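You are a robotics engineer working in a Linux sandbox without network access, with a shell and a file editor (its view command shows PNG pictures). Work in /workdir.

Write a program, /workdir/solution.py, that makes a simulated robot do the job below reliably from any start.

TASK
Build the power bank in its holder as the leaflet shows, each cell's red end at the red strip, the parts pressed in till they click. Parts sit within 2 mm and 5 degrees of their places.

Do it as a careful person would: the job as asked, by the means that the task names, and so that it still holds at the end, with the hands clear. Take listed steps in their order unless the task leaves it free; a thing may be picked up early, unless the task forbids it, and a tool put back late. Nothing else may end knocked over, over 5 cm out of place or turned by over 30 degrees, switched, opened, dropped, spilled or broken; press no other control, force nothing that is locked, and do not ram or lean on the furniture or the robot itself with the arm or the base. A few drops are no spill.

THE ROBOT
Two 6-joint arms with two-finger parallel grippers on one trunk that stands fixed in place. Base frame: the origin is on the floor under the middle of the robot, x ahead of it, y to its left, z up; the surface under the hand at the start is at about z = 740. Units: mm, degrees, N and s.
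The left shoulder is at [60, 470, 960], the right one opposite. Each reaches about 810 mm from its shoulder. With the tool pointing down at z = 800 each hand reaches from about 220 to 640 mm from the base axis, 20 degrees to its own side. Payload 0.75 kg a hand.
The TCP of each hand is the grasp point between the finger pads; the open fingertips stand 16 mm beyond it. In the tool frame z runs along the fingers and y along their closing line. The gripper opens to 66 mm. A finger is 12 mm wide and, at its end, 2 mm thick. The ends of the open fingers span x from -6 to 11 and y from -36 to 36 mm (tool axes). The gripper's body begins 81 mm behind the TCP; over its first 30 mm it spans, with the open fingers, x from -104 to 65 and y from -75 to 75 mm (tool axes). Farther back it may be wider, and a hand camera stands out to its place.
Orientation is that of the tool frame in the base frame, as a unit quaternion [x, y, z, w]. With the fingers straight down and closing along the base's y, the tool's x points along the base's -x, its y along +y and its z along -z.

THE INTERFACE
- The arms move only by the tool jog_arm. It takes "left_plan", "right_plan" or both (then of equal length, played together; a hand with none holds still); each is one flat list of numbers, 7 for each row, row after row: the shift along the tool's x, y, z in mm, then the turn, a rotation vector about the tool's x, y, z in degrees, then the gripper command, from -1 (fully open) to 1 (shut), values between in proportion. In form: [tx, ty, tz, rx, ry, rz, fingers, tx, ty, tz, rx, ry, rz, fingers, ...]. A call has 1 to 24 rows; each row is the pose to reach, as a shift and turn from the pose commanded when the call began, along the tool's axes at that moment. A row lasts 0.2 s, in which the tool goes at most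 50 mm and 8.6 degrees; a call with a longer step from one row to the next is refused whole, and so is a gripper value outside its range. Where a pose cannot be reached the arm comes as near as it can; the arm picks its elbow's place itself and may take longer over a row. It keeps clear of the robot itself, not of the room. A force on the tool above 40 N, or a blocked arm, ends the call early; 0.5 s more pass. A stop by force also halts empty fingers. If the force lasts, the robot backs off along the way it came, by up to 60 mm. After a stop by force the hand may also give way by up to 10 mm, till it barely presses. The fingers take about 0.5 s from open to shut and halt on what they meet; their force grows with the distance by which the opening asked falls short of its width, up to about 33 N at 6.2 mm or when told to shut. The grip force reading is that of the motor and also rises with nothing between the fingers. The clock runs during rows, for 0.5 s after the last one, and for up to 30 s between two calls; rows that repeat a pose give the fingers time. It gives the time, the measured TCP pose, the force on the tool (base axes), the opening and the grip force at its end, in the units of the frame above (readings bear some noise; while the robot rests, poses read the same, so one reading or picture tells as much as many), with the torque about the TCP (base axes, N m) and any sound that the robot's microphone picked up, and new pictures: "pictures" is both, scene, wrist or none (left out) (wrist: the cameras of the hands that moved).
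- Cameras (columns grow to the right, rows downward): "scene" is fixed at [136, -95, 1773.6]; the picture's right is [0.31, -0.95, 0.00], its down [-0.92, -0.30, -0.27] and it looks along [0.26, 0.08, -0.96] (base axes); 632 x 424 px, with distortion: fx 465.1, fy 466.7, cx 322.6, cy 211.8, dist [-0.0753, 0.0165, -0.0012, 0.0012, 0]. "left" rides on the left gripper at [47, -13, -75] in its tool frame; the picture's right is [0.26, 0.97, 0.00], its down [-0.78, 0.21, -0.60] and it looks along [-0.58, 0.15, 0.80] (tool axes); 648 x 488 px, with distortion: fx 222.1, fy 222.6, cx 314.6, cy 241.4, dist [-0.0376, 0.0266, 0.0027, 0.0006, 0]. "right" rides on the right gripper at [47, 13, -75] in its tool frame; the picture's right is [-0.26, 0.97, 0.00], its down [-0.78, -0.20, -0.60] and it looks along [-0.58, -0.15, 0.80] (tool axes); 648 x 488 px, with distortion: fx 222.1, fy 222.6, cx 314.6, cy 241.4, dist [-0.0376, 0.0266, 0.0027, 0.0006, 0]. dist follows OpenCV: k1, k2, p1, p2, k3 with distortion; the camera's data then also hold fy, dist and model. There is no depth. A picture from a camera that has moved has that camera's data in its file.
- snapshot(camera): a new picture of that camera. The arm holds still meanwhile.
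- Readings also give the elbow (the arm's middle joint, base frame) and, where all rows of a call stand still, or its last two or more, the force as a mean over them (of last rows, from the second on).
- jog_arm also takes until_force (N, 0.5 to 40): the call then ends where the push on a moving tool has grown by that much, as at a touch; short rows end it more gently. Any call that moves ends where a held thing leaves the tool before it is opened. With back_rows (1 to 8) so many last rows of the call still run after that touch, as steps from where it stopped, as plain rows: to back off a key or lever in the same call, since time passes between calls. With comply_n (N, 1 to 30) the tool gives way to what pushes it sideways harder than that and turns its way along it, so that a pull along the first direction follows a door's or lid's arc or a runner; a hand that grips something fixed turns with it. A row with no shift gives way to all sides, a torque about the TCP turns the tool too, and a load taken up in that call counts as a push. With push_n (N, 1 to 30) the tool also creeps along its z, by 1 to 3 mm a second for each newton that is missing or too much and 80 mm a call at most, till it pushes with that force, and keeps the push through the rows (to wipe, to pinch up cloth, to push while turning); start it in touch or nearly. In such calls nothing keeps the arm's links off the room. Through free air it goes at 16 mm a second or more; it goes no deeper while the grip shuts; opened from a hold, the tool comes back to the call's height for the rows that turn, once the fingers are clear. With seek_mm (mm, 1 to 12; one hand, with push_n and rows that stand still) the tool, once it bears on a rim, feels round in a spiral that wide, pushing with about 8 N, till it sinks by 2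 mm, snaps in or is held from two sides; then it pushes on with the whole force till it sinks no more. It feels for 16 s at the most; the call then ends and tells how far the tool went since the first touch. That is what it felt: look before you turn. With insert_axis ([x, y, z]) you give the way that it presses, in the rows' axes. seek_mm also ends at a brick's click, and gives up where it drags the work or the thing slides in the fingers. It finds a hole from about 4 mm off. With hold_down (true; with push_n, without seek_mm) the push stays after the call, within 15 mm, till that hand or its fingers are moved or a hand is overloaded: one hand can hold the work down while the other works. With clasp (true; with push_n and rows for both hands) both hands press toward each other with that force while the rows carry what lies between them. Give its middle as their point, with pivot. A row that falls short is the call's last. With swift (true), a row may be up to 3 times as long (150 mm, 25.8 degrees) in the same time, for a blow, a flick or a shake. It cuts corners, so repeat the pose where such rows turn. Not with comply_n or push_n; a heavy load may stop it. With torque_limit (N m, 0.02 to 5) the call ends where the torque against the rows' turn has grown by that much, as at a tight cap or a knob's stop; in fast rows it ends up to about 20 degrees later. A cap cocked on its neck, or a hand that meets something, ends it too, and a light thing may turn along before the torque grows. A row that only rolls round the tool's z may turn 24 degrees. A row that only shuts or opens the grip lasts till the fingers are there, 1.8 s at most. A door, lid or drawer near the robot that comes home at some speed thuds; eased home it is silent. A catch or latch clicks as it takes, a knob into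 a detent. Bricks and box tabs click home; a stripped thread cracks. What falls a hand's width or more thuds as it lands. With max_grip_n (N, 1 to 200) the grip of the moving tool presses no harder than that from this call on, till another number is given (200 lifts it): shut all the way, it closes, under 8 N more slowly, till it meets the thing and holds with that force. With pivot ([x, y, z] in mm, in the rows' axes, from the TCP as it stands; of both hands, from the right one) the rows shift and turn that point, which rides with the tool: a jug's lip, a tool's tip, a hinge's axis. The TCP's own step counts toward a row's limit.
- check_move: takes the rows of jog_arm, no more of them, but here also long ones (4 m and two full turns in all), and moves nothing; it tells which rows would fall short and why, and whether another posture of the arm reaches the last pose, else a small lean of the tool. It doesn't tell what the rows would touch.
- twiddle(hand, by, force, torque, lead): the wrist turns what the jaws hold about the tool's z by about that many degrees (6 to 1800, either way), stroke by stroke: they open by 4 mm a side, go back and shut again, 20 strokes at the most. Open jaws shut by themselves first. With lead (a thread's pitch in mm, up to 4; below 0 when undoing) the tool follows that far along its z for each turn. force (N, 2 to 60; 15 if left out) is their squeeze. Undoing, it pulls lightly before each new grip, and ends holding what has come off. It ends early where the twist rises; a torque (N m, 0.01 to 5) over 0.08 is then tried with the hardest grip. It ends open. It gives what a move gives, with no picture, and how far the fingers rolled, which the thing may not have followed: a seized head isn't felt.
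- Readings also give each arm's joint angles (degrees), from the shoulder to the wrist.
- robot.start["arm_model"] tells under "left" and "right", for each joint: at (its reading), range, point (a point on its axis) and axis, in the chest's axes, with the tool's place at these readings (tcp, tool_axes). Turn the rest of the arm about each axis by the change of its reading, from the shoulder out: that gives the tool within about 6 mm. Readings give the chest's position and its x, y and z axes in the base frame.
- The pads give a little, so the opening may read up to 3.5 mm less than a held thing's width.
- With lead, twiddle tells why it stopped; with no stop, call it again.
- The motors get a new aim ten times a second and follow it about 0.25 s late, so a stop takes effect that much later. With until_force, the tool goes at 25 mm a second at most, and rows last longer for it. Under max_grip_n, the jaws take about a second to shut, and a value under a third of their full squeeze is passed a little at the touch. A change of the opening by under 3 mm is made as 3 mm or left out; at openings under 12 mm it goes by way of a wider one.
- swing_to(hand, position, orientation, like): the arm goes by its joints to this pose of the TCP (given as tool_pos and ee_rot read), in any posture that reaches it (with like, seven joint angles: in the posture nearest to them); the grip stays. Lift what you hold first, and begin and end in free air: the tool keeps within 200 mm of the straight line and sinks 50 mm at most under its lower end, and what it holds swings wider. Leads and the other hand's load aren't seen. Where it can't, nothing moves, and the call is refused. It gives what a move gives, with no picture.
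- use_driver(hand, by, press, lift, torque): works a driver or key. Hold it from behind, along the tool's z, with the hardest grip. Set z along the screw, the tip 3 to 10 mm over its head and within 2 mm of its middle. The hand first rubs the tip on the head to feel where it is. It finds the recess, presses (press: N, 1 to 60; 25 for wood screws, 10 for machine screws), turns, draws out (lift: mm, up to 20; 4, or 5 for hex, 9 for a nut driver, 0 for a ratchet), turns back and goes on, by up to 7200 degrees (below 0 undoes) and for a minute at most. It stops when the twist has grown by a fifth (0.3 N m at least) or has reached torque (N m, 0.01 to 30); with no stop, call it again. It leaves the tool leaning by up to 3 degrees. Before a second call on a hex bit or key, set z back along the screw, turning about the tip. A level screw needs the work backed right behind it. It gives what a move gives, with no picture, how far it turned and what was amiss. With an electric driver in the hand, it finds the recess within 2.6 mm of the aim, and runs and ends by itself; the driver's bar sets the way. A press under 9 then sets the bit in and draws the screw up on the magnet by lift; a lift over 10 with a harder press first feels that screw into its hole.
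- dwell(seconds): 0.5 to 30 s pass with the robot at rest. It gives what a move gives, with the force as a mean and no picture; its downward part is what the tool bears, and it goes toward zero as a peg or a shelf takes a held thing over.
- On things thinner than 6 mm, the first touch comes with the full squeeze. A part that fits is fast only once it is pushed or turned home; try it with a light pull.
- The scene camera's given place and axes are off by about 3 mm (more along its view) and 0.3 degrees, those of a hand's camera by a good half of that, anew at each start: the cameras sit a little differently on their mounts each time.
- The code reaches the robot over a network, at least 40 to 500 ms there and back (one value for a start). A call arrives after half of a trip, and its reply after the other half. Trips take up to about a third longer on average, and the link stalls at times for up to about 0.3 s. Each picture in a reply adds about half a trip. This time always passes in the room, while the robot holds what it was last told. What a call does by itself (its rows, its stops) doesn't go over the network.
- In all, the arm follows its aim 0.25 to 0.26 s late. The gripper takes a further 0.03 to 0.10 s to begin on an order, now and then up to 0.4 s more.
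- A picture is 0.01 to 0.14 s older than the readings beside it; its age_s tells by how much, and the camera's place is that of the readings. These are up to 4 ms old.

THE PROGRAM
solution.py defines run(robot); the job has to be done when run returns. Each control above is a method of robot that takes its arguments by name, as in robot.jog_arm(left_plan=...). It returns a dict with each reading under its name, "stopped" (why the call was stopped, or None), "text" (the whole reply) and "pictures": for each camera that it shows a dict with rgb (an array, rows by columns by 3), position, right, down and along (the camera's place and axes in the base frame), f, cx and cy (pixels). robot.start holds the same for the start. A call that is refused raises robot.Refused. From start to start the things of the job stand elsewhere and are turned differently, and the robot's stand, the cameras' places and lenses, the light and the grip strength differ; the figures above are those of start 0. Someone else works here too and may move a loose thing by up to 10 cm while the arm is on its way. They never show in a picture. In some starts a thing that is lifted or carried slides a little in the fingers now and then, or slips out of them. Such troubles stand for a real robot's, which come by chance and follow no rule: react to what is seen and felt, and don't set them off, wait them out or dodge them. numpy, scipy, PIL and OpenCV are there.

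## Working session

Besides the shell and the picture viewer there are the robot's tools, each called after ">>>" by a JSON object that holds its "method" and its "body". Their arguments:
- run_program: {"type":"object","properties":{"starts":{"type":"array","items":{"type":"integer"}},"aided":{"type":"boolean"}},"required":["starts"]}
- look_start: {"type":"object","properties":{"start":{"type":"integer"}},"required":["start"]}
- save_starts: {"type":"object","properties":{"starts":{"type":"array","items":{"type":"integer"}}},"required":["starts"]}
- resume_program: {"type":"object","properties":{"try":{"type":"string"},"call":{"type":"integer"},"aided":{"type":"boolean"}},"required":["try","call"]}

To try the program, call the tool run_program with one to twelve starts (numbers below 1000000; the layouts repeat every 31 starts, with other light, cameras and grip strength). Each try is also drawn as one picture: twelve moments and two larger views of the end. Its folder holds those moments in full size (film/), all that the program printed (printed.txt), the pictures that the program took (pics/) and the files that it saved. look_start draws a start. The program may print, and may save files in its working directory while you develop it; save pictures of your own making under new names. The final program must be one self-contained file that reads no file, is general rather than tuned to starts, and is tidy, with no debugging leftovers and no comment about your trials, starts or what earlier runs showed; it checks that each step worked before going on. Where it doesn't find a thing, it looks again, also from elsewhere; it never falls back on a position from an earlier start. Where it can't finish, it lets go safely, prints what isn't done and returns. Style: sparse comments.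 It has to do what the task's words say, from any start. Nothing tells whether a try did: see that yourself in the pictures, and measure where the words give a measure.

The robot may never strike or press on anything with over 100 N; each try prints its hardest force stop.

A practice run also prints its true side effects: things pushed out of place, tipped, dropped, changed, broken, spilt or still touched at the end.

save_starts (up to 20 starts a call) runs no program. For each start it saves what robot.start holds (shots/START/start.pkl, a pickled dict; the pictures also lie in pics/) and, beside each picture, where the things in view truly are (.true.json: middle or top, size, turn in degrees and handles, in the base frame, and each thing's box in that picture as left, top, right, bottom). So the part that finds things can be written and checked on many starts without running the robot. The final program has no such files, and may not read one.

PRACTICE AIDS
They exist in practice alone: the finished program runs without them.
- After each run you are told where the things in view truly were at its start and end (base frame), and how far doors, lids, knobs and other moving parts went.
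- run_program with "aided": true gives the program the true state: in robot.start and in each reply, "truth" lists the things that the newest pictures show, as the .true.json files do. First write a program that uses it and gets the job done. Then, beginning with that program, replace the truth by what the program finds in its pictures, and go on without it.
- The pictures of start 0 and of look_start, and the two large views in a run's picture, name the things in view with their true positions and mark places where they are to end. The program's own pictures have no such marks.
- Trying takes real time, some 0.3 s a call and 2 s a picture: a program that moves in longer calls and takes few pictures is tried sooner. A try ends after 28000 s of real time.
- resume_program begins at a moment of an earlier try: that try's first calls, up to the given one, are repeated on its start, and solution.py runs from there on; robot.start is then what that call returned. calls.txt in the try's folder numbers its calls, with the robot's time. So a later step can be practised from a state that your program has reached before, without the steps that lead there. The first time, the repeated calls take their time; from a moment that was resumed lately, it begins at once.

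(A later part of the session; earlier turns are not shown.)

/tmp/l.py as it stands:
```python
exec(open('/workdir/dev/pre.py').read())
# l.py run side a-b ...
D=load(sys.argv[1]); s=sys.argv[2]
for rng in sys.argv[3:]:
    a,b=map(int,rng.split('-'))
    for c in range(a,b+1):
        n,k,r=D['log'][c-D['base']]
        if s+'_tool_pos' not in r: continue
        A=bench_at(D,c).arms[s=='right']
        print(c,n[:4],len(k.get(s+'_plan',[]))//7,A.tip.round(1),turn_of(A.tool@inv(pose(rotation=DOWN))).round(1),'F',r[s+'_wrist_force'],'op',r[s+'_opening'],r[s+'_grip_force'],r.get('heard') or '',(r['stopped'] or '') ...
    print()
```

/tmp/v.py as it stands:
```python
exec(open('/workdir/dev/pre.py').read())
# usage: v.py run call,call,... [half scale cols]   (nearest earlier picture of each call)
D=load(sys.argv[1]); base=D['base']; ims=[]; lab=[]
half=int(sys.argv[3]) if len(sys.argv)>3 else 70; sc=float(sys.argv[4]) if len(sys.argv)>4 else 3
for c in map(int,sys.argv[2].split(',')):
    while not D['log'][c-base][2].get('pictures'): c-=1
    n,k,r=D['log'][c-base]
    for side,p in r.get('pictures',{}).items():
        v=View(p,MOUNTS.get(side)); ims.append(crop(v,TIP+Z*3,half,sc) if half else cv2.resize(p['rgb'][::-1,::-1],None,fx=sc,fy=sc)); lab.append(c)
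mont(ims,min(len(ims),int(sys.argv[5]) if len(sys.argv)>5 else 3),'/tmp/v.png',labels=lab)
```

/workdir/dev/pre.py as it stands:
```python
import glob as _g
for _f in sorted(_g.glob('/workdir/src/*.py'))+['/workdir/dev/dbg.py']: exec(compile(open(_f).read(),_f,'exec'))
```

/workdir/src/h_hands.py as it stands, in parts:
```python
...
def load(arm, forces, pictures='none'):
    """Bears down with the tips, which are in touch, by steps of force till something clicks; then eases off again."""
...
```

```bash
cd /workdir && awk '$1>=119' runs/060_start3/trace.txt | cut -c1-250 | grep -v look; awk '$1>=86' runs/060_start8/trace.txt | cut -c1-200| grep -v look;  python /tmp/l.py 060_start8 right 39-46 | cut -c1-150; cat /tmp/p1.py
```

```text
119 DONE torch
120 EXAMINE gauge False [645.1 -81.4 746.3] z[-0.37  0.93 -0.  ] h-158 true [635   2 745] t90 y-68 740-751
122 STOCK long  0.98 [513 193 746] | short 1.09 [ 559 -278  747] | lid 1.13 [376 -83 766] | cell 1.16 [413 274 755] | cell 1.14 [447 179 755] | cell 0.71 [505  85 749] | cell 1.08 [507 247 753] | cell 1.05 [325 244 749] | cell 0.98 [323 133 749] | re
125 EXAMINE gauge True [636.2  -3.9 745.2] z[-0.36  0.93  0.  ] h-159 true [635   2 745] t90 y-68 740-751
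125 PLAN gauge None
127 EXAMINE gauge True [635.9  -4.1 745.2] z[-0.36  0.93  0.  ] h-159 true [635   2 745] t90 y-68 740-751
127 PLAN gauge None
129 EXAMINE gauge True [636.6  -3.7 745.2] z[-0.36  0.93  0.  ] h-159 true [635   2 745] t90 y-68 740-751
129 PLAN gauge None
86 DONE charger
92 EXAMINE torch True [ 642.9 -113.3  743.8] z[ 0.63 -0.77  0.  ] h-135 true [ 640 -108  745] t90 y40 740-750
92 PLAN torch None
101 EXAMINE torch True [ 641.9 -113.9  744.6] z[ 0.63 -0.77 -0.  ] h-172 true [ 640 -108  745] t90 y40 740-750
101 PLAN torch None
110 EXAMINE torch True [ 641.3 -114.2  744.5] z[ 0.63 -0.77  0.  ] h-22 true [ 640 -108  745] t90 y40 740-750
110 PLAN torch None
39 jog_ 12 [ 559.9 -351.7  780.1] [ 16.3  12.3 -98.9] F [13.7, 0.4, -4.4] op 43.1 0.0  
40 jog_ 6 [ 557.2 -349.1  763.7] [ 15.7  12.5 -98.7] F [-8.1, -1.9, 3.4] op 43.1 0.0  
41 jog_ 3 [ 556.5 -348.3  764.2] [ 15.8  12.9 -98.5] F [0.4, 1.3, -4.9] op 43.1 0.0  
42 jog_ 5 [ 557.6 -348.3  759.8] [ 15.5  13.  -98.7] F [-12.1, -0.9, 4.3] op 43.1 0.2  
43 jog_ 3 [ 556.3 -348.9  759.7] [ 15.5  12.9 -98.7] F [12.8, 2.6, -4.3] op 43.1 0.0  
44 jog_ 3 [ 558.6 -348.5  761.8] [ 15.8  12.7 -98.6] F [-9.3, -1.4, -0.4] op 43.1 0.1  
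45 jog_ 3 [ 561.5 -348.9  762.5] [ 16.4  12.1 -98.7] F [4.1, 1.1, 0.2] op 0.0 25.6  
46 jog_ 3 [ 559.7 -350.3  762.4] [ 15.9  12.4 -98.5] F [-6.7, -1.0, -0.4] op 47.6 0.1  

exec(open('/workdir/dev/pre.py').read())
D=load(sys.argv[1]); b=bench_at(D,int(sys.argv[2])); name=sys.argv[3]
part=next(p for p in b.parts if p.name==name and not p.seated)
print('holder',b.holder.T[:3,3],'part',part.middle,part.T[:3,:3].T.round(2).tolist(),'foot',part.foot)
P=Planner(b,part,b.shell.T@dict(STEPS)[name]); c0=P.cost.copy()
t=time.time(); s=P.plan(); print(s and [(x.what,x.arm.side) for x in s],time.time()-t)
for k in (0,1):
    for s_,a,g in sorted(np.argwhere(np.isfinite(c0[k])).tolist(),key=lambda i:c0[k][tuple(i)])[:int(sys.argv[4])]:
        T=leaned(P.poses[k,s_]@P.grips[g],P.leans[s_,a,g]*(k==0)); P.fits(k,s_,a,g)
        print(k,s_,'LR'[a],g,'%.1f -> %.1f'%(c0[k,s_,a,g],P.cost[k,s_,a,g]),'z',T[:3,2].round(2),'y',T[:3,1].round(2),b.arms[a].joints_for(T).round())
print('rests finite',np.isfinite(P.cost[2:]).sum())
```

```bash
cd /workdir && grep -n "def bench_at" -A12 dev/*.py | head -30; python /tmp/p1.py 060_start0 271 button 6; grep -h PLAN runs/060_start5/trace.txt | grep button; ls shots | tr '\n' ' '; ls dev/e*.py; head -c 1500 dev/e7.py
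```

```text
dev/dbg.py:82:def bench_at(D,call):
dev/dbg.py-83-    b=Bench(type('R',(),dict(start=D['log'][0][2],Refused=KeyError))); restore(b,D['states'][call])
dev/dbg.py-84-    for a in b.arms: a.reply=D['log'][call-D['base']][2]
dev/dbg.py-85-    return b
dev/dbg.py-86-def bench_of(D,run,name):
dev/dbg.py-87-    b=Bench(type('R',(),dict(start=D['log'][0][2],Refused=KeyError))); restore(b,pickle.load(open(rundir(run)+f'/{name}.pkl','rb'))); return b
dev/dbg.py-88-def views_of(D,b,idx):
dev/dbg.py-89-    out=[]
dev/dbg.py-90-    for k,i in idx:
dev/dbg.py-91-        if k=='scene': continue
dev/dbg.py-92-        A=b.arms[k=='right']; r=D['log'][i][2]; A.read(r); v=View(r['pictures'][k],A.camera_at(A.q),fingers=hand(A.tool,A.opening)[:2]); v.side=k; out.append(v)
dev/dbg.py-93-    return out
dev/dbg.py-94-def ortho(v,T,hx,hy,z,s=3):
holder [482.65 -77.36 740.  ] part [ 458.76 -140.88  768.94] [[0.27, -0.96, -0.0], [0.96, 0.27, -0.0], [0.0, -0.0, 1.0]] foot 760.436946482865
None 0.0002684593200683594
0 16 R 33 0.2 -> inf z [-0.05 -0.2  -0.98] y [-0.97  0.24  0.  ] [ 41.  53.  58.  -4.  80. -28.]
0 4 R 0 0.2 -> inf z [-0.05 -0.2  -0.98] y [-0.97  0.24  0.  ] [ 41.  53.  58.  -4.  80. -28.]
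0 0 R 33 0.2 -> 3.2 z [ 0.2   0.06 -0.98] y [ 0.27 -0.96 -0.  ] [  40.   38.   89.   -5.   44. -146.]
0 12 R 0 0.2 -> 3.2 z [ 0.2   0.06 -0.98] y [ 0.27 -0.96 -0.  ] [  40.   38.   89.   -5.   44. -146.]
0 5 R 0 0.2 -> inf z [ 0.   -0.21 -0.98] y [-1.   -0.01  0.  ] [ 42.  51.  62.  -7.  76. -41.]
0 17 R 33 0.2 -> inf z [ 0.   -0.21 -0.98] y [-1.   -0.01  0.  ] [ 42.  51.  62.  -7.  76. -41.]
1 11 R 33 0.4 -> inf z [-0.05 -0.2  -0.98] y [-0.97  0.25  0.  ] [ 41.  53.  59.  -4.  80. -28.]
1 23 R 0 0.4 -> inf z [-0.05 -0.2  -0.98] y [-0.97  0.25  0.  ] [ 41.  53.  59.  -4.  80. -28.]
1 19 R 33 0.4 -> 0.4 z [ 0.2   0.06 -0.98] y [ 0.27 -0.96  0.  ] [  40.   38.   89.   -5.   44. -146.]
1 7 R 0 0.4 -> 0.4 z [ 0.2   0.06 -0.98] y [ 0.27 -0.96  0.  ] [  40.   38.   89.   -5.   44. -146.]
1 0 R 0 0.4 -> 0.4 z [ 0.   -0.21 -0.98] y [-1.   -0.01  0.  ] [ 42.  51.  62.  -7.  76. -41.]
1 12 R 33 0.4 -> 0.4 z [ 0.   -0.21 -0.98] y [-1.   -0.01  0.  ] [ 42.  51.  62.  -7.  76. -41.]
rests finite 7238
180 PLAN button pick:l/0@0 rest:l/0@0 pick:l/54@0 seat:l/36@0
189 PLAN button rest:l/0@0 pick:l/54@0 seat:l/36@0
194 PLAN button pick:l/54@0 seat:l/36@0
201 PLAN button seat:l/36@-0
253 PLAN button rest:l/54@-0 pick:l/48@0 seat:l/42@0
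258 PLAN button pick:l/47@0 seat:l/42@0
268 PLAN button seat:l/42@0
0 1 10 11 12 13 14 15 16 17 18 19 2 20 21 22 23 24 25 26 27 28 29 3 30 31 32 33 4 5 6 7 8 9 dev/e1.py
dev/e2.py
dev/e3.py
dev/e4.py
dev/e5.py
dev/e6.py
dev/e7.py
dev/ed.py
def run(robot):
    robot = Rec(robot); b = Bench(robot); L, R = b.arms
    tr = {t['name']: t for t in robot.start['truth']}
    H = tr['red contact strip']['centre']; b.holder.T = b.shell.T = flat(485 if H[0] < 610 else 535, round((H[1] - 250) / 50) * 50 + 15, TABLE, 0)
    V = []
    try:
        for A in (L, R): A.swing(A.aim); b.park(A)
        robot.snapshot(camera='scene'); V.append(('scene', len(LOG) - 1))
        for A in (L, R):
            b.park(b.other(A)); b.find_mount(A); b.tour(A)
            for dx, dy in ((80, 230), (-110, 230), (-140, 40), (110, 40)):
                b.travel(A, b.viewpoint(A, b.holder.T[:3, 3] + (dx, dy * A.sign, 0), 230), 'wrist'); V.append((A.side, len(LOG) - 1))
            print(A.side, A.error[:6], b.holder.T[:3, 3], len(b.sightings))
        b.park(R); robot.snapshot(camera='scene'); V.append(('scene', len(LOG) - 1))
        save(b, 'a')
    finally:
        dump(V=V)
```

```bash
cd /workdir && grep -E "refit" runs/060_start1/trace.txt | sed -n 7,14p | cut -c1-160;  python /tmp/v.py 060_start0 210,214,216 32 6 3 && cp /tmp/v.png /tmp/va.png; grep -E "hold" runs/060_start5/trace.txt | awk '$1>180 && $1<283' | cut -c1-130;  grep -E "hold" runs/060_start1/trace.txt | awk '$1>150 && $1<191' | cut -c1-130
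```

```text
117  refit [ 0.7  1.1 -1. ] [0. 0. 1.] sc 0.92 sh 0.92 [ 397.2 -227.9  750.3] z[ 1.   -0.07  0.  ] h86 true [ 393 -233  751] t90 y-147 746-757
118  refit [ 0.1 -0.2 -0. ] [-0.  0. -0.] sc 1.00 sh 0.90 [ 397.3 -228.1  750.3] z[ 1.   -0.08  0.  ] h86 true [ 393 -233  751] t90 y-147 746-757
129  refit [-0.3  0.7  0.7] [ 0. -0. -0.] sc 0.48 sh 0.80 [ 423.1 -100.5  781.5] z[-0. -0.  1.] h-131 true [ 420 -107  781] t0 y-41 773-790
130  refit [ 0.2 -0.2  0.1] [-0. -0.  0.] sc 0.66 sh 0.89 [ 423.2 -100.6  781.6] z[-0.  0.  1.] h-131 true [ 420 -107  781] t0 y-41 773-790
153  refit [ 2.1  0.9 -1.5] [ 0. -0.  1.] sc 1.28 sh 0.87 [ 676.7 -167.3  743. ] z[-0.5  -0.86 -0.  ] h-30 true [ 671 -176  744] t90 y-121 740-749
154  refit [-0.8 -0.1  0.9] [ 0.  0. -0.] sc 1.32 sh 0.92 [ 675.8 -167.4  743.9] z[-0.51 -0.86 -0.  ] h-31 true [ 671 -176  744] t90 y-121 740-749
168  refit [-0.2  1.  -0.2] [ 0.  0. -0.] sc 1.15 sh 0.86 [417.3 -56.9 781. ] z[0. 0. 1.] h159 true [415 -64 782] t0 y-53 773-790
169  refit [ 0. -0. -0.] [-0. -0.  0.] sc 1.20 sh 0.86 [417.3 -56.9 781. ] z[0. 0. 1.] h159 true [415 -64 782] t0 y-53 773-790
189  hold d [-0.5  0.1 -0.2] [0. 0. 0.] sh 0.59 op 7.5 true [379 144 780] t90 y75 775-784
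201  hold d [-0.  -0.1 -0. ] [0. 0. 0.] sh 0.62 op 7.5 true [289  76 811] t90 y94 807-816
203  hold d [0.2 0.  0.1] [-0.  0.  0.] sh 0.90 op 7.5 true [462   0 796] t179 y103 787-804
268  hold d [ 0.1 -0.1  0.1] [-0. -0.  0.] sh 0.43 op 7.5 true [300  87 814] t90 y154 809-819
269  hold d [ 0.2 -0.1  0.1] [-0. -0.  0.] sh 0.76 op 7.5 true [458   3 795] t1 y-167 786-803
161  hold d [-0.1 -0.2 -0. ] [-0. -0. -0.] sh 0.59 op 7.0 true [ 672 -177  778] t90 y-26 773-782
174  hold d [-0.5 -0.  -0.2] [ 0. -0. -0.] sh 0.62 op 7.8 true [413 -65 817] t0 y-53 808-825
175  hold d [ 0.1 -0.   0.1] [-0. -0. -0.] sh 0.72 op 7.8 true [ 509 -101  794] t0 y-61 785-802
```

```bash
cd /workdir && python /tmp/v.py 060_start1 169,174,175 32 6 3 && cp /tmp/v.png /tmp/vb.png && python /tmp/v.py 060_start5 203,269,189 32 6 3 && python -c "
import cv2,numpy as np
cv2.imwrite('/tmp/v.png',np.vstack([cv2.imread(f) for f in ('/tmp/va.png','/tmp/vb.png','/tmp/v.png')]))"
```

```text
(no output)
```

View /tmp/v.png

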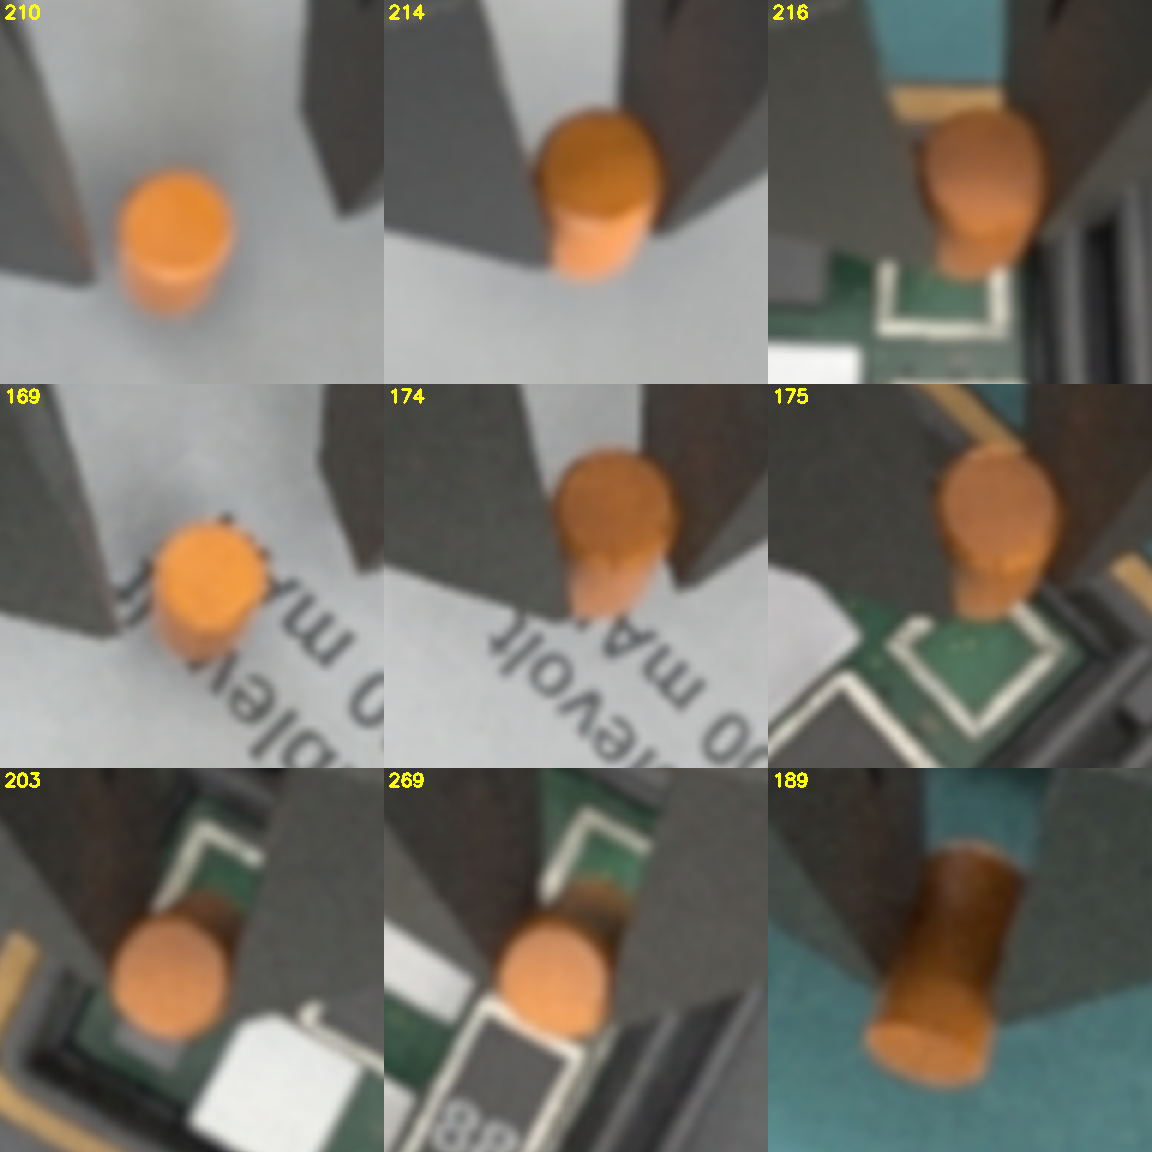

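```bash
cd /workdir && awk '$1>=226 && $1<=346' runs/060_start1/trace.txt | grep -v -E "bearing|look|STOCK|picked" | cut -c1-175
```

```text
226  confirmed 0.74 true [535 -84 767] t0 y-180 758-775
226 DONE guard
228 EXAMINE red strip True [629.7 199.5 754. ] z[-0.  0.  1.] h92 true [629 192 754] t0 y-88 746-763
228 PLAN red strip pick:l/40@-56 seat:l/40@-56
230  refit [ 0.4  0.5 -0.3] [0. 0. 0.] sc 0.81 sh 0.76 [630.  200.  753.7] z[-0.  0.  1.] h-88 true [629 192 754] t0 y-88 746-763
231  refit [-0.2  0.  -0. ] [ 0.  0. -0.] sc 0.79 sh 0.64 [629.9 200.  753.7] z[-0.  0.  1.] h-88 true [629 192 754] t0 y-88 746-763
237 SETBACK in pick stopped in row 6 (left hand): the held thing left the tool; the commanded pose is now the measured one
246 EXAMINE red strip True [629.4 201.6 753.7] z[ 0. -0.  1.] h93 true [628 194 754] t7 y-88 746-763
246 PLAN red strip pick:l/40@-56 seat:l/40@-56
247  refit [ 0.9  0.7 -0.1] [ 0.  0. -0.] sc 0.62 sh 0.54 [630.2 202.3 753.6] z[ 0. -0.  1.] h-88 true [628 194 754] t7 y-88 746-763
248  refit [-0.3 -0.1  0. ] [0. 0. 0.] sc 0.69 sh 0.57 [629.9 202.2 753.6] z[ 0. -0.  1.] h-88 true [628 194 754] t7 y-88 746-763
254  hold d [-0.  -0.3  0. ] [-1.4  0.  -1. ] sh 0.70 op 0.7 true [628 194 786] t1 y-89 777-795
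254 PLAN red strip seat:l/40@-56
255  hold d [-0. -0.  0.] [-2.5 -0.  -2.1] sh 0.68 op 0.7 true [566 -16 796] t1 y-90 787-804
258  hold d [ 0.9 -0.   0.3] [ 0.  -0.3  0. ] sh 0.78 op 0.7 true [567 -16 796] t2 y-90 788-805
271  load False 1 [ 0.  -0.4  0. ] [7.7, -3.7, 8.8] 
273  touch [-0.1 -0.6  0.3] ends [-0.2 -0.6 -0.1] [-0.1 -0.6  0.6] true [569 -15 767] t4 y-90 758-776
275  load False 1 [-0.1 -0.1 -0.1] [4.6, -3.4, 12.6] 
281 SETBACK in confirm the red strip is not in its place
286 EXAMINE red strip True [571.5  -8.  765.7] z[-0.  0.  1.] h-89 true [569 -15 767] t5 y-90 758-775
286 PLAN red strip pick:r/40@-44L-5 seat:r/40@-44
287  refit [-0.4  0.3  0.2] [0. 0. 0.] sc 0.75 sh 0.79 [571.1  -7.7 765.9] z[-0.  0.  1.] h91 true [569 -15 767] t5 y-90 758-775
288  refit [ 0.2 -0.3 -0.1] [-0. -0. -0.] sc 0.95 sh 0.92 [571.4  -8.  765.8] z[-0.  0.  1.] h90 true [569 -15 767] t5 y-90 758-775
295  hold d [-0.   0.1  0. ] [ 0.5 -0.   1.1] sh 0.66 op 0.7 true [567 -15 792] t6 y-91 779-805
295 PLAN red strip seat:r/40@-44
296  hold d [-0. -0.  0.] [ 0.3 -0.   0.2] sh 0.64 op 0.7 true [569 -15 794] t4 y-90 782-807
299  hold d [-1.   0.1 -1. ] [-0.4 -3.7 -1. ] sh 0.76 op 0.7 true [570 -15 795] t4 y-90 782-807
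309  load False 1 [-0.4 -0.6 -2.6] [-11.8, -5.2, 9.3] 
311  touch [0.4 3.3 4.7] ends [0.  3.5 0.3] [0.7 3.2 9. ] true [569 -12 771] t4 y-90 758-785
324  load False 1 [-0.2 -0.9 -3.8] [1.9, 0.4, 6.3] 
326  touch [1.  0.7 3.4] ends [0.9 0.7 0.3] [1.1 0.6 6.5] true [570 -14 770] t3 y-90 758-782
336  load False 1 [-0.1 -1.3 -4.5] [-14.7, -8.8, 6.7] 
338  touch [1.  0.1 2.9] ends [1.1 0.2 0.3] [0.8 0.1 5.4] true [570 -14 770] t2 y-90 758-781
340  load False 1 [-0.   0.4 -0.2] [11.1, 5.8, 8.8] 
346  confirmed 0.91 true [570 -14 767] t0 y-90 758-775
346 DONE red strip
```

```bash
cd /workdir && awk '$1>=314 && $1<=587' runs/060_start6/trace.txt | grep -v -E "bearing|look|STOCK|picked|refit|load False 1" | cut -c1-155
```

```text
314  confirmed 0.73 true [536 -84 767] t0 y-180 758-775
314 DONE guard
316 EXAMINE red strip True [650.3 199.4 754. ] z[ 0. -0.  1.] h93 true [648 206 754] t0 y-86 746-763
316 PLAN red strip pick:l/24@-56L5 pass:l/24@-56 seat:r/40@30
326  hold d [-0.  -0.3  0. ] [0.7 0.  0.2] sh 0.79 op 0.7 true [647 207 786] t5 y-86 777-795
326 PLAN red strip pass:l/24@-56 seat:r/40@30
340  hold d [-0.   0.6  0. ] [ 1.  -0.   0.8] sh 0.59 op 0.7 true [368 -63 854] t0 y-30 845-863
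340 PLAN red strip seat:r/40@29
341  hold d [-0.   0.1  0. ] [ 0.6 -0.   0.3] sh 0.60 op 0.7 true [571 -13 796] t2 y-90 787-806
344  hold d [-2.5 -0.4  3.1] [-0.9  0.  -0.7] sh 0.73 op 0.7 true [572 -14 797] t2 y-90 787-806
358  touch [1.7 1.  3.7] ends [2.2 0.9 7.5] [ 1.2  1.1 -0. ] true [570 -13 771] t7 y-90 758-783
370  touch [1.1 1.  4. ] ends [1.3 0.9 7.6] [0.8 1.1 0.3] true [570 -13 771] t4 y-90 758-783
385  touch [1.3 0.5 3.3] ends [1.4 0.4 6.2] [1.2 0.6 0.3] true [570 -14 770] t4 y-90 758-782
400  touch [0.4 0.2 0.2] ends [ 0.4  0.2 -0.3] [0.4 0.2 0.6] true [569 -14 767] t0 y-90 758-775
408  confirmed 0.94 true [569 -15 767] t0 y-90 758-775
408 DONE red strip
410 EXAMINE white strip True [604.  197.3 753.9] z[-0.  0.  1.] h93 true [602 204 754] t0 y-86 746-763
410 PLAN white strip pick:l/32@0 seat:l/32@0
420  hold d [-0.  -0.1  0. ] [-0.8 -0.  -0.5] sh 0.77 op 0.7 true [604 204 787] t0 y-86 778-796
420 PLAN white strip seat:l/32@0
421  hold d [-0.  -0.2  0. ] [ 0.4 -0.   0.3] sh 0.81 op 0.7 true [502 -16 801] t1 y-90 792-810
423  hold d [-0.4  0.   0.4] [0.1 0.1 0.1] sh 0.76 op 0.7 true [502 -16 801] t2 y-90 792-810
438  touch [7.  1.4 9.2] ends [8.  1.4 9.4] [5.9 1.4 8.9] true [507 -13 776] t1 y-89 767-785
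453  touch [8.  2.4 9. ] ends [8.9 2.4 9.4] [7.  2.4 8.7] true [508 -12 776] t1 y-89 767-785
468  touch [8.6 2.  9.2] ends [9.1 2.  9.5] [8.1 2.  9. ] true [509 -12 776] t1 y-89 767-785
479  touch [ 0.5 -0.7  7.2] ends [ 0.4 -0.7  8.3] [ 0.6 -0.7  6.1] true [502 -15 774] t1 y-90 764-784
491  touch [0.5 0.5 7.1] ends [0.4 0.5 6.2] [0.6 0.5 7.9] true [502 -14 774] t1 y-90 764-783
505  touch [5.4 1.2 9.5] ends [5.1 1.2 9.4] [5.7 1.2 9.5] true [506 -13 776] t0 y-90 767-785
506 SETBACK in seat the white strip does not go in
510 PLAN white strip pass:l/37@-2 seat:r/32@-30
524  hold d [ 0.  -0.7 -0. ] [ 0.8  0.1 -0.4] sh 0.80 op 0.7 true [368  73 863] t0 y-150 855-872
524 PLAN white strip seat:r/32@-31
527  hold d [ 0.  -0.1 -0. ] [-0.   0.   0.2] sh 0.75 op 0.7 true [501 -15 804] t1 y-90 795-813
529  hold d [ 2.3  0.7 -5.2] [ 0.3 -0.1  0.2] sh 0.90 op 0.7 true [502 -15 805] t1 y-90 796-813
529 SETBACK in seat the white strip has shifted in the fingers
533 PLAN white strip pass:r/32@-31 seat:l/32@0
544 SETBACK in check_grip the white strip is not in the fingers as it should be
548 PLAN white strip pass:r/32@-31 seat:l/32@0
560  hold d [-0.  -0.1  0. ] [-0.7 -0.  -0.5] sh 0.62 op 0.7 true [373  77 870] t1 y-150 860-879
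560 PLAN white strip seat:l/32@-0
561  hold d [-0.  -0.1  0. ] [ 0.3 -0.1  0.3] sh 0.82 op 0.7 true [502 -13 802] t2 y-90 793-811
564  hold d [-0.4  0.   0.4] [ 0.4 -0.3  0.3] sh 0.86 op 0.7 true [502 -14 802] t2 y-90 794-811
576  touch [ 0.6 -0.4  0.1] ends [ 0.4 -0.4  0.3] [ 0.8 -0.4 -0.1] true [502 -15 767] t1 y-90 758-776
587  confirmed 0.90 true [501 -14 767] t0 y-90 758-775
587 DONE white strip
```

```bash
cd /workdir && cat > /tmp/fin.py <<'EOF'
import pickle,sys,glob,numpy as np
for d in sorted(sum([glob.glob('/workdir/runs/'+a+'*') for a in sys.argv[1:]],[])):
    D=pickle.load(open(d+'/log.pkl','rb')); last={}
    for i,(n,k,r) in enumerate(D['log']):
        if r.get('pictures'):
            for t in r.get('truth',[]):
                if any(w in t['name'] for w in ('strip','protection','gauge','torch','button','charger','upper')): last.setdefault(t['name'],[]).append((i,t))
    print(d[-11:],' | '.join('%s t%s'%(n[:5],'/'.join(str(t['tilt']) for i,t in v[-60::15])) for n,v in last.items()))
EOF
python /tmp/fin.py 060_start1 060_start5 060_start6; grep -h -E "touch|load (True|False [2-5])|DONE cell|PLAN cell" runs/060_start1/trace.txt | awk '$1>384' | cut -c1-140 | head -50
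```

```text
/060_start1 red c t0/0/0/0 | white t0/0/0/0 | prote t0/0/0/0 | charg t0/0/0/0 | charg t0/0/0/0 | power t0/0/0/0 | torch t0/0/0/0 | upper t0/0/0/0
/060_start5 red c t0/0/0/0 | white t0/0/5/0 | prote t0/0/0/0 | charg t0/0/0/0 | charg t0/0/0/0 | power t0/0/0/0 | torch t0/0/0/0 | upper t0/0/0/0
/060_start6 red c t6/0/0/0 | white t0/0/0/0 | prote t0/0/0/0 | charg t0/0/0/0 | charg t0/0/0/0 | power t0/0/0/0 | torch t0/0/0/0 | upper t0/0/0/0
386 PLAN cell pick:l/21@-12 rest:l/24@-12 pick:r/24@0 seat:r/20@0
397 PLAN cell rest:l/24@-14 pick:r/24@0 seat:r/20@0
402 PLAN cell pick:r/24@0 seat:r/20@0
413 PLAN cell rest:r/23@1 pick:r/24@0 seat:r/20@0
420 PLAN cell pick:r/24@0 seat:r/20@0
426 PLAN cell rest:r/23@0 pick:r/24@0 seat:r/20@0
431 PLAN cell pick:r/24@0 seat:r/20@0
440 PLAN cell rest:r/23@-1 pick:r/24@0 seat:r/20@0
445 PLAN cell pick:r/24@0 seat:r/20@0
452 PLAN cell seat:r/19@-0
463  touch [-0.   0.6  7.8] ends [-0.   0.7  8.9] [-0.1  0.4  6.7] true [535 -69 777] t29 y-90 764-790
475  load True 2 [-0.2 -0.8 -5.1] [4.5, 4.0, 18.4] 
477 DONE cell
479 PLAN cell pick:l/17@0 rest:l/16@0 pick:r/24@0 seat:r/22@0
487 PLAN cell rest:l/15@0 pick:r/24@0 seat:r/22@0
492 PLAN cell pick:r/25@0 seat:r/22@0
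501 PLAN cell seat:r/22@-0
509  touch [-0.6  0.6  6.2] ends [-0.5  0.5  6.6] [-0.6  0.8  5.8] true [535 -48 775] t6 y-90 764-785
521  load True 2 [ 0.1 -0.7 -3.7] [-5.1, -5.7, 19.8] 
523 DONE cell
525 PLAN cell pick:l/33@0 seat:l/34@0
534 PLAN cell seat:l/34@-1
545  touch [-0.1 -0.1  6.4] ends [-0.1  0.1  7.5] [-0.1 -0.3  5.2] true [535 -24 775] t18 y-90 763-787
556  load True 1 [ 0.1  3.6 -7.4] [-2.7, 4.2, 15.0] 
558 DONE cell
559 PLAN cell pick:l/33@0 seat:l/30@0
567 PLAN cell seat:l/30@2
575  touch [-0.1 -0.3  6.1] ends [-0.1 -0.1  7.6] [-0.2 -0.5  4.6] true [535  -3 775] t11 y-90 763-786
586  load True 1 [-0.4  1.4 -6.3] [-2.9, 5.1, 13.7] 
588 DONE cell
589 PLAN cell pick:l/35@0 seat:l/30@0
600 PLAN cell seat:l/29@0
608  touch [ 0.1 -1.   6. ] ends [ 0.1 -0.5  7.3] [ 0.  -1.4  4.8] true [535  18 774] t111 y94 761-787
619  load True 1 [-0.7  1.1 -5. ] [0.2, 2.2, 14.1] 
621 DONE cell
622 PLAN cell pick:l/24@0 seat:l/22@0
630 PLAN cell seat:l/22@-0
637  touch [ 0.3 -0.3  5.8] ends [ 0.3 -0.3  6.9] [ 0.2 -0.2  4.7] true [535  41 774] t12 y-89 763-786
648  load True 1 [ 1.4  0.8 -3.1] [2.7, -1.0, 11.9] 
650 DONE cell
```

```bash
cd /workdir; wc src/*; cat e mk
```

```text
   183    881   6593 src/a_geom.py
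    98    969   5954 src/b_models.py
   319   2467  18913 src/c_vision.py
   214   1449  10690 src/d_arm.py
   209   1650  12236 src/e_parts.py
   325   2296  18102 src/f_bench.py
   141   1015   7893 src/g_plan.py
   341   2101  15346 src/h_hands.py
   144    965   7073 src/i_lid.py
   112    412   3941 src/j_job.py
  2086  14205 106741 total
#!/bin/bash
(cat /workdir/dev/ed.py; cat) | python -
#!/bin/bash
# mk runner "cfg dict"
cd /workdir; echo "CFG=dict($2)" > /tmp/cfg.py; python dev/build.py dev/rec.py dev/trace.py /tmp/cfg.py dev/$1.py; python -c "import solution"
```

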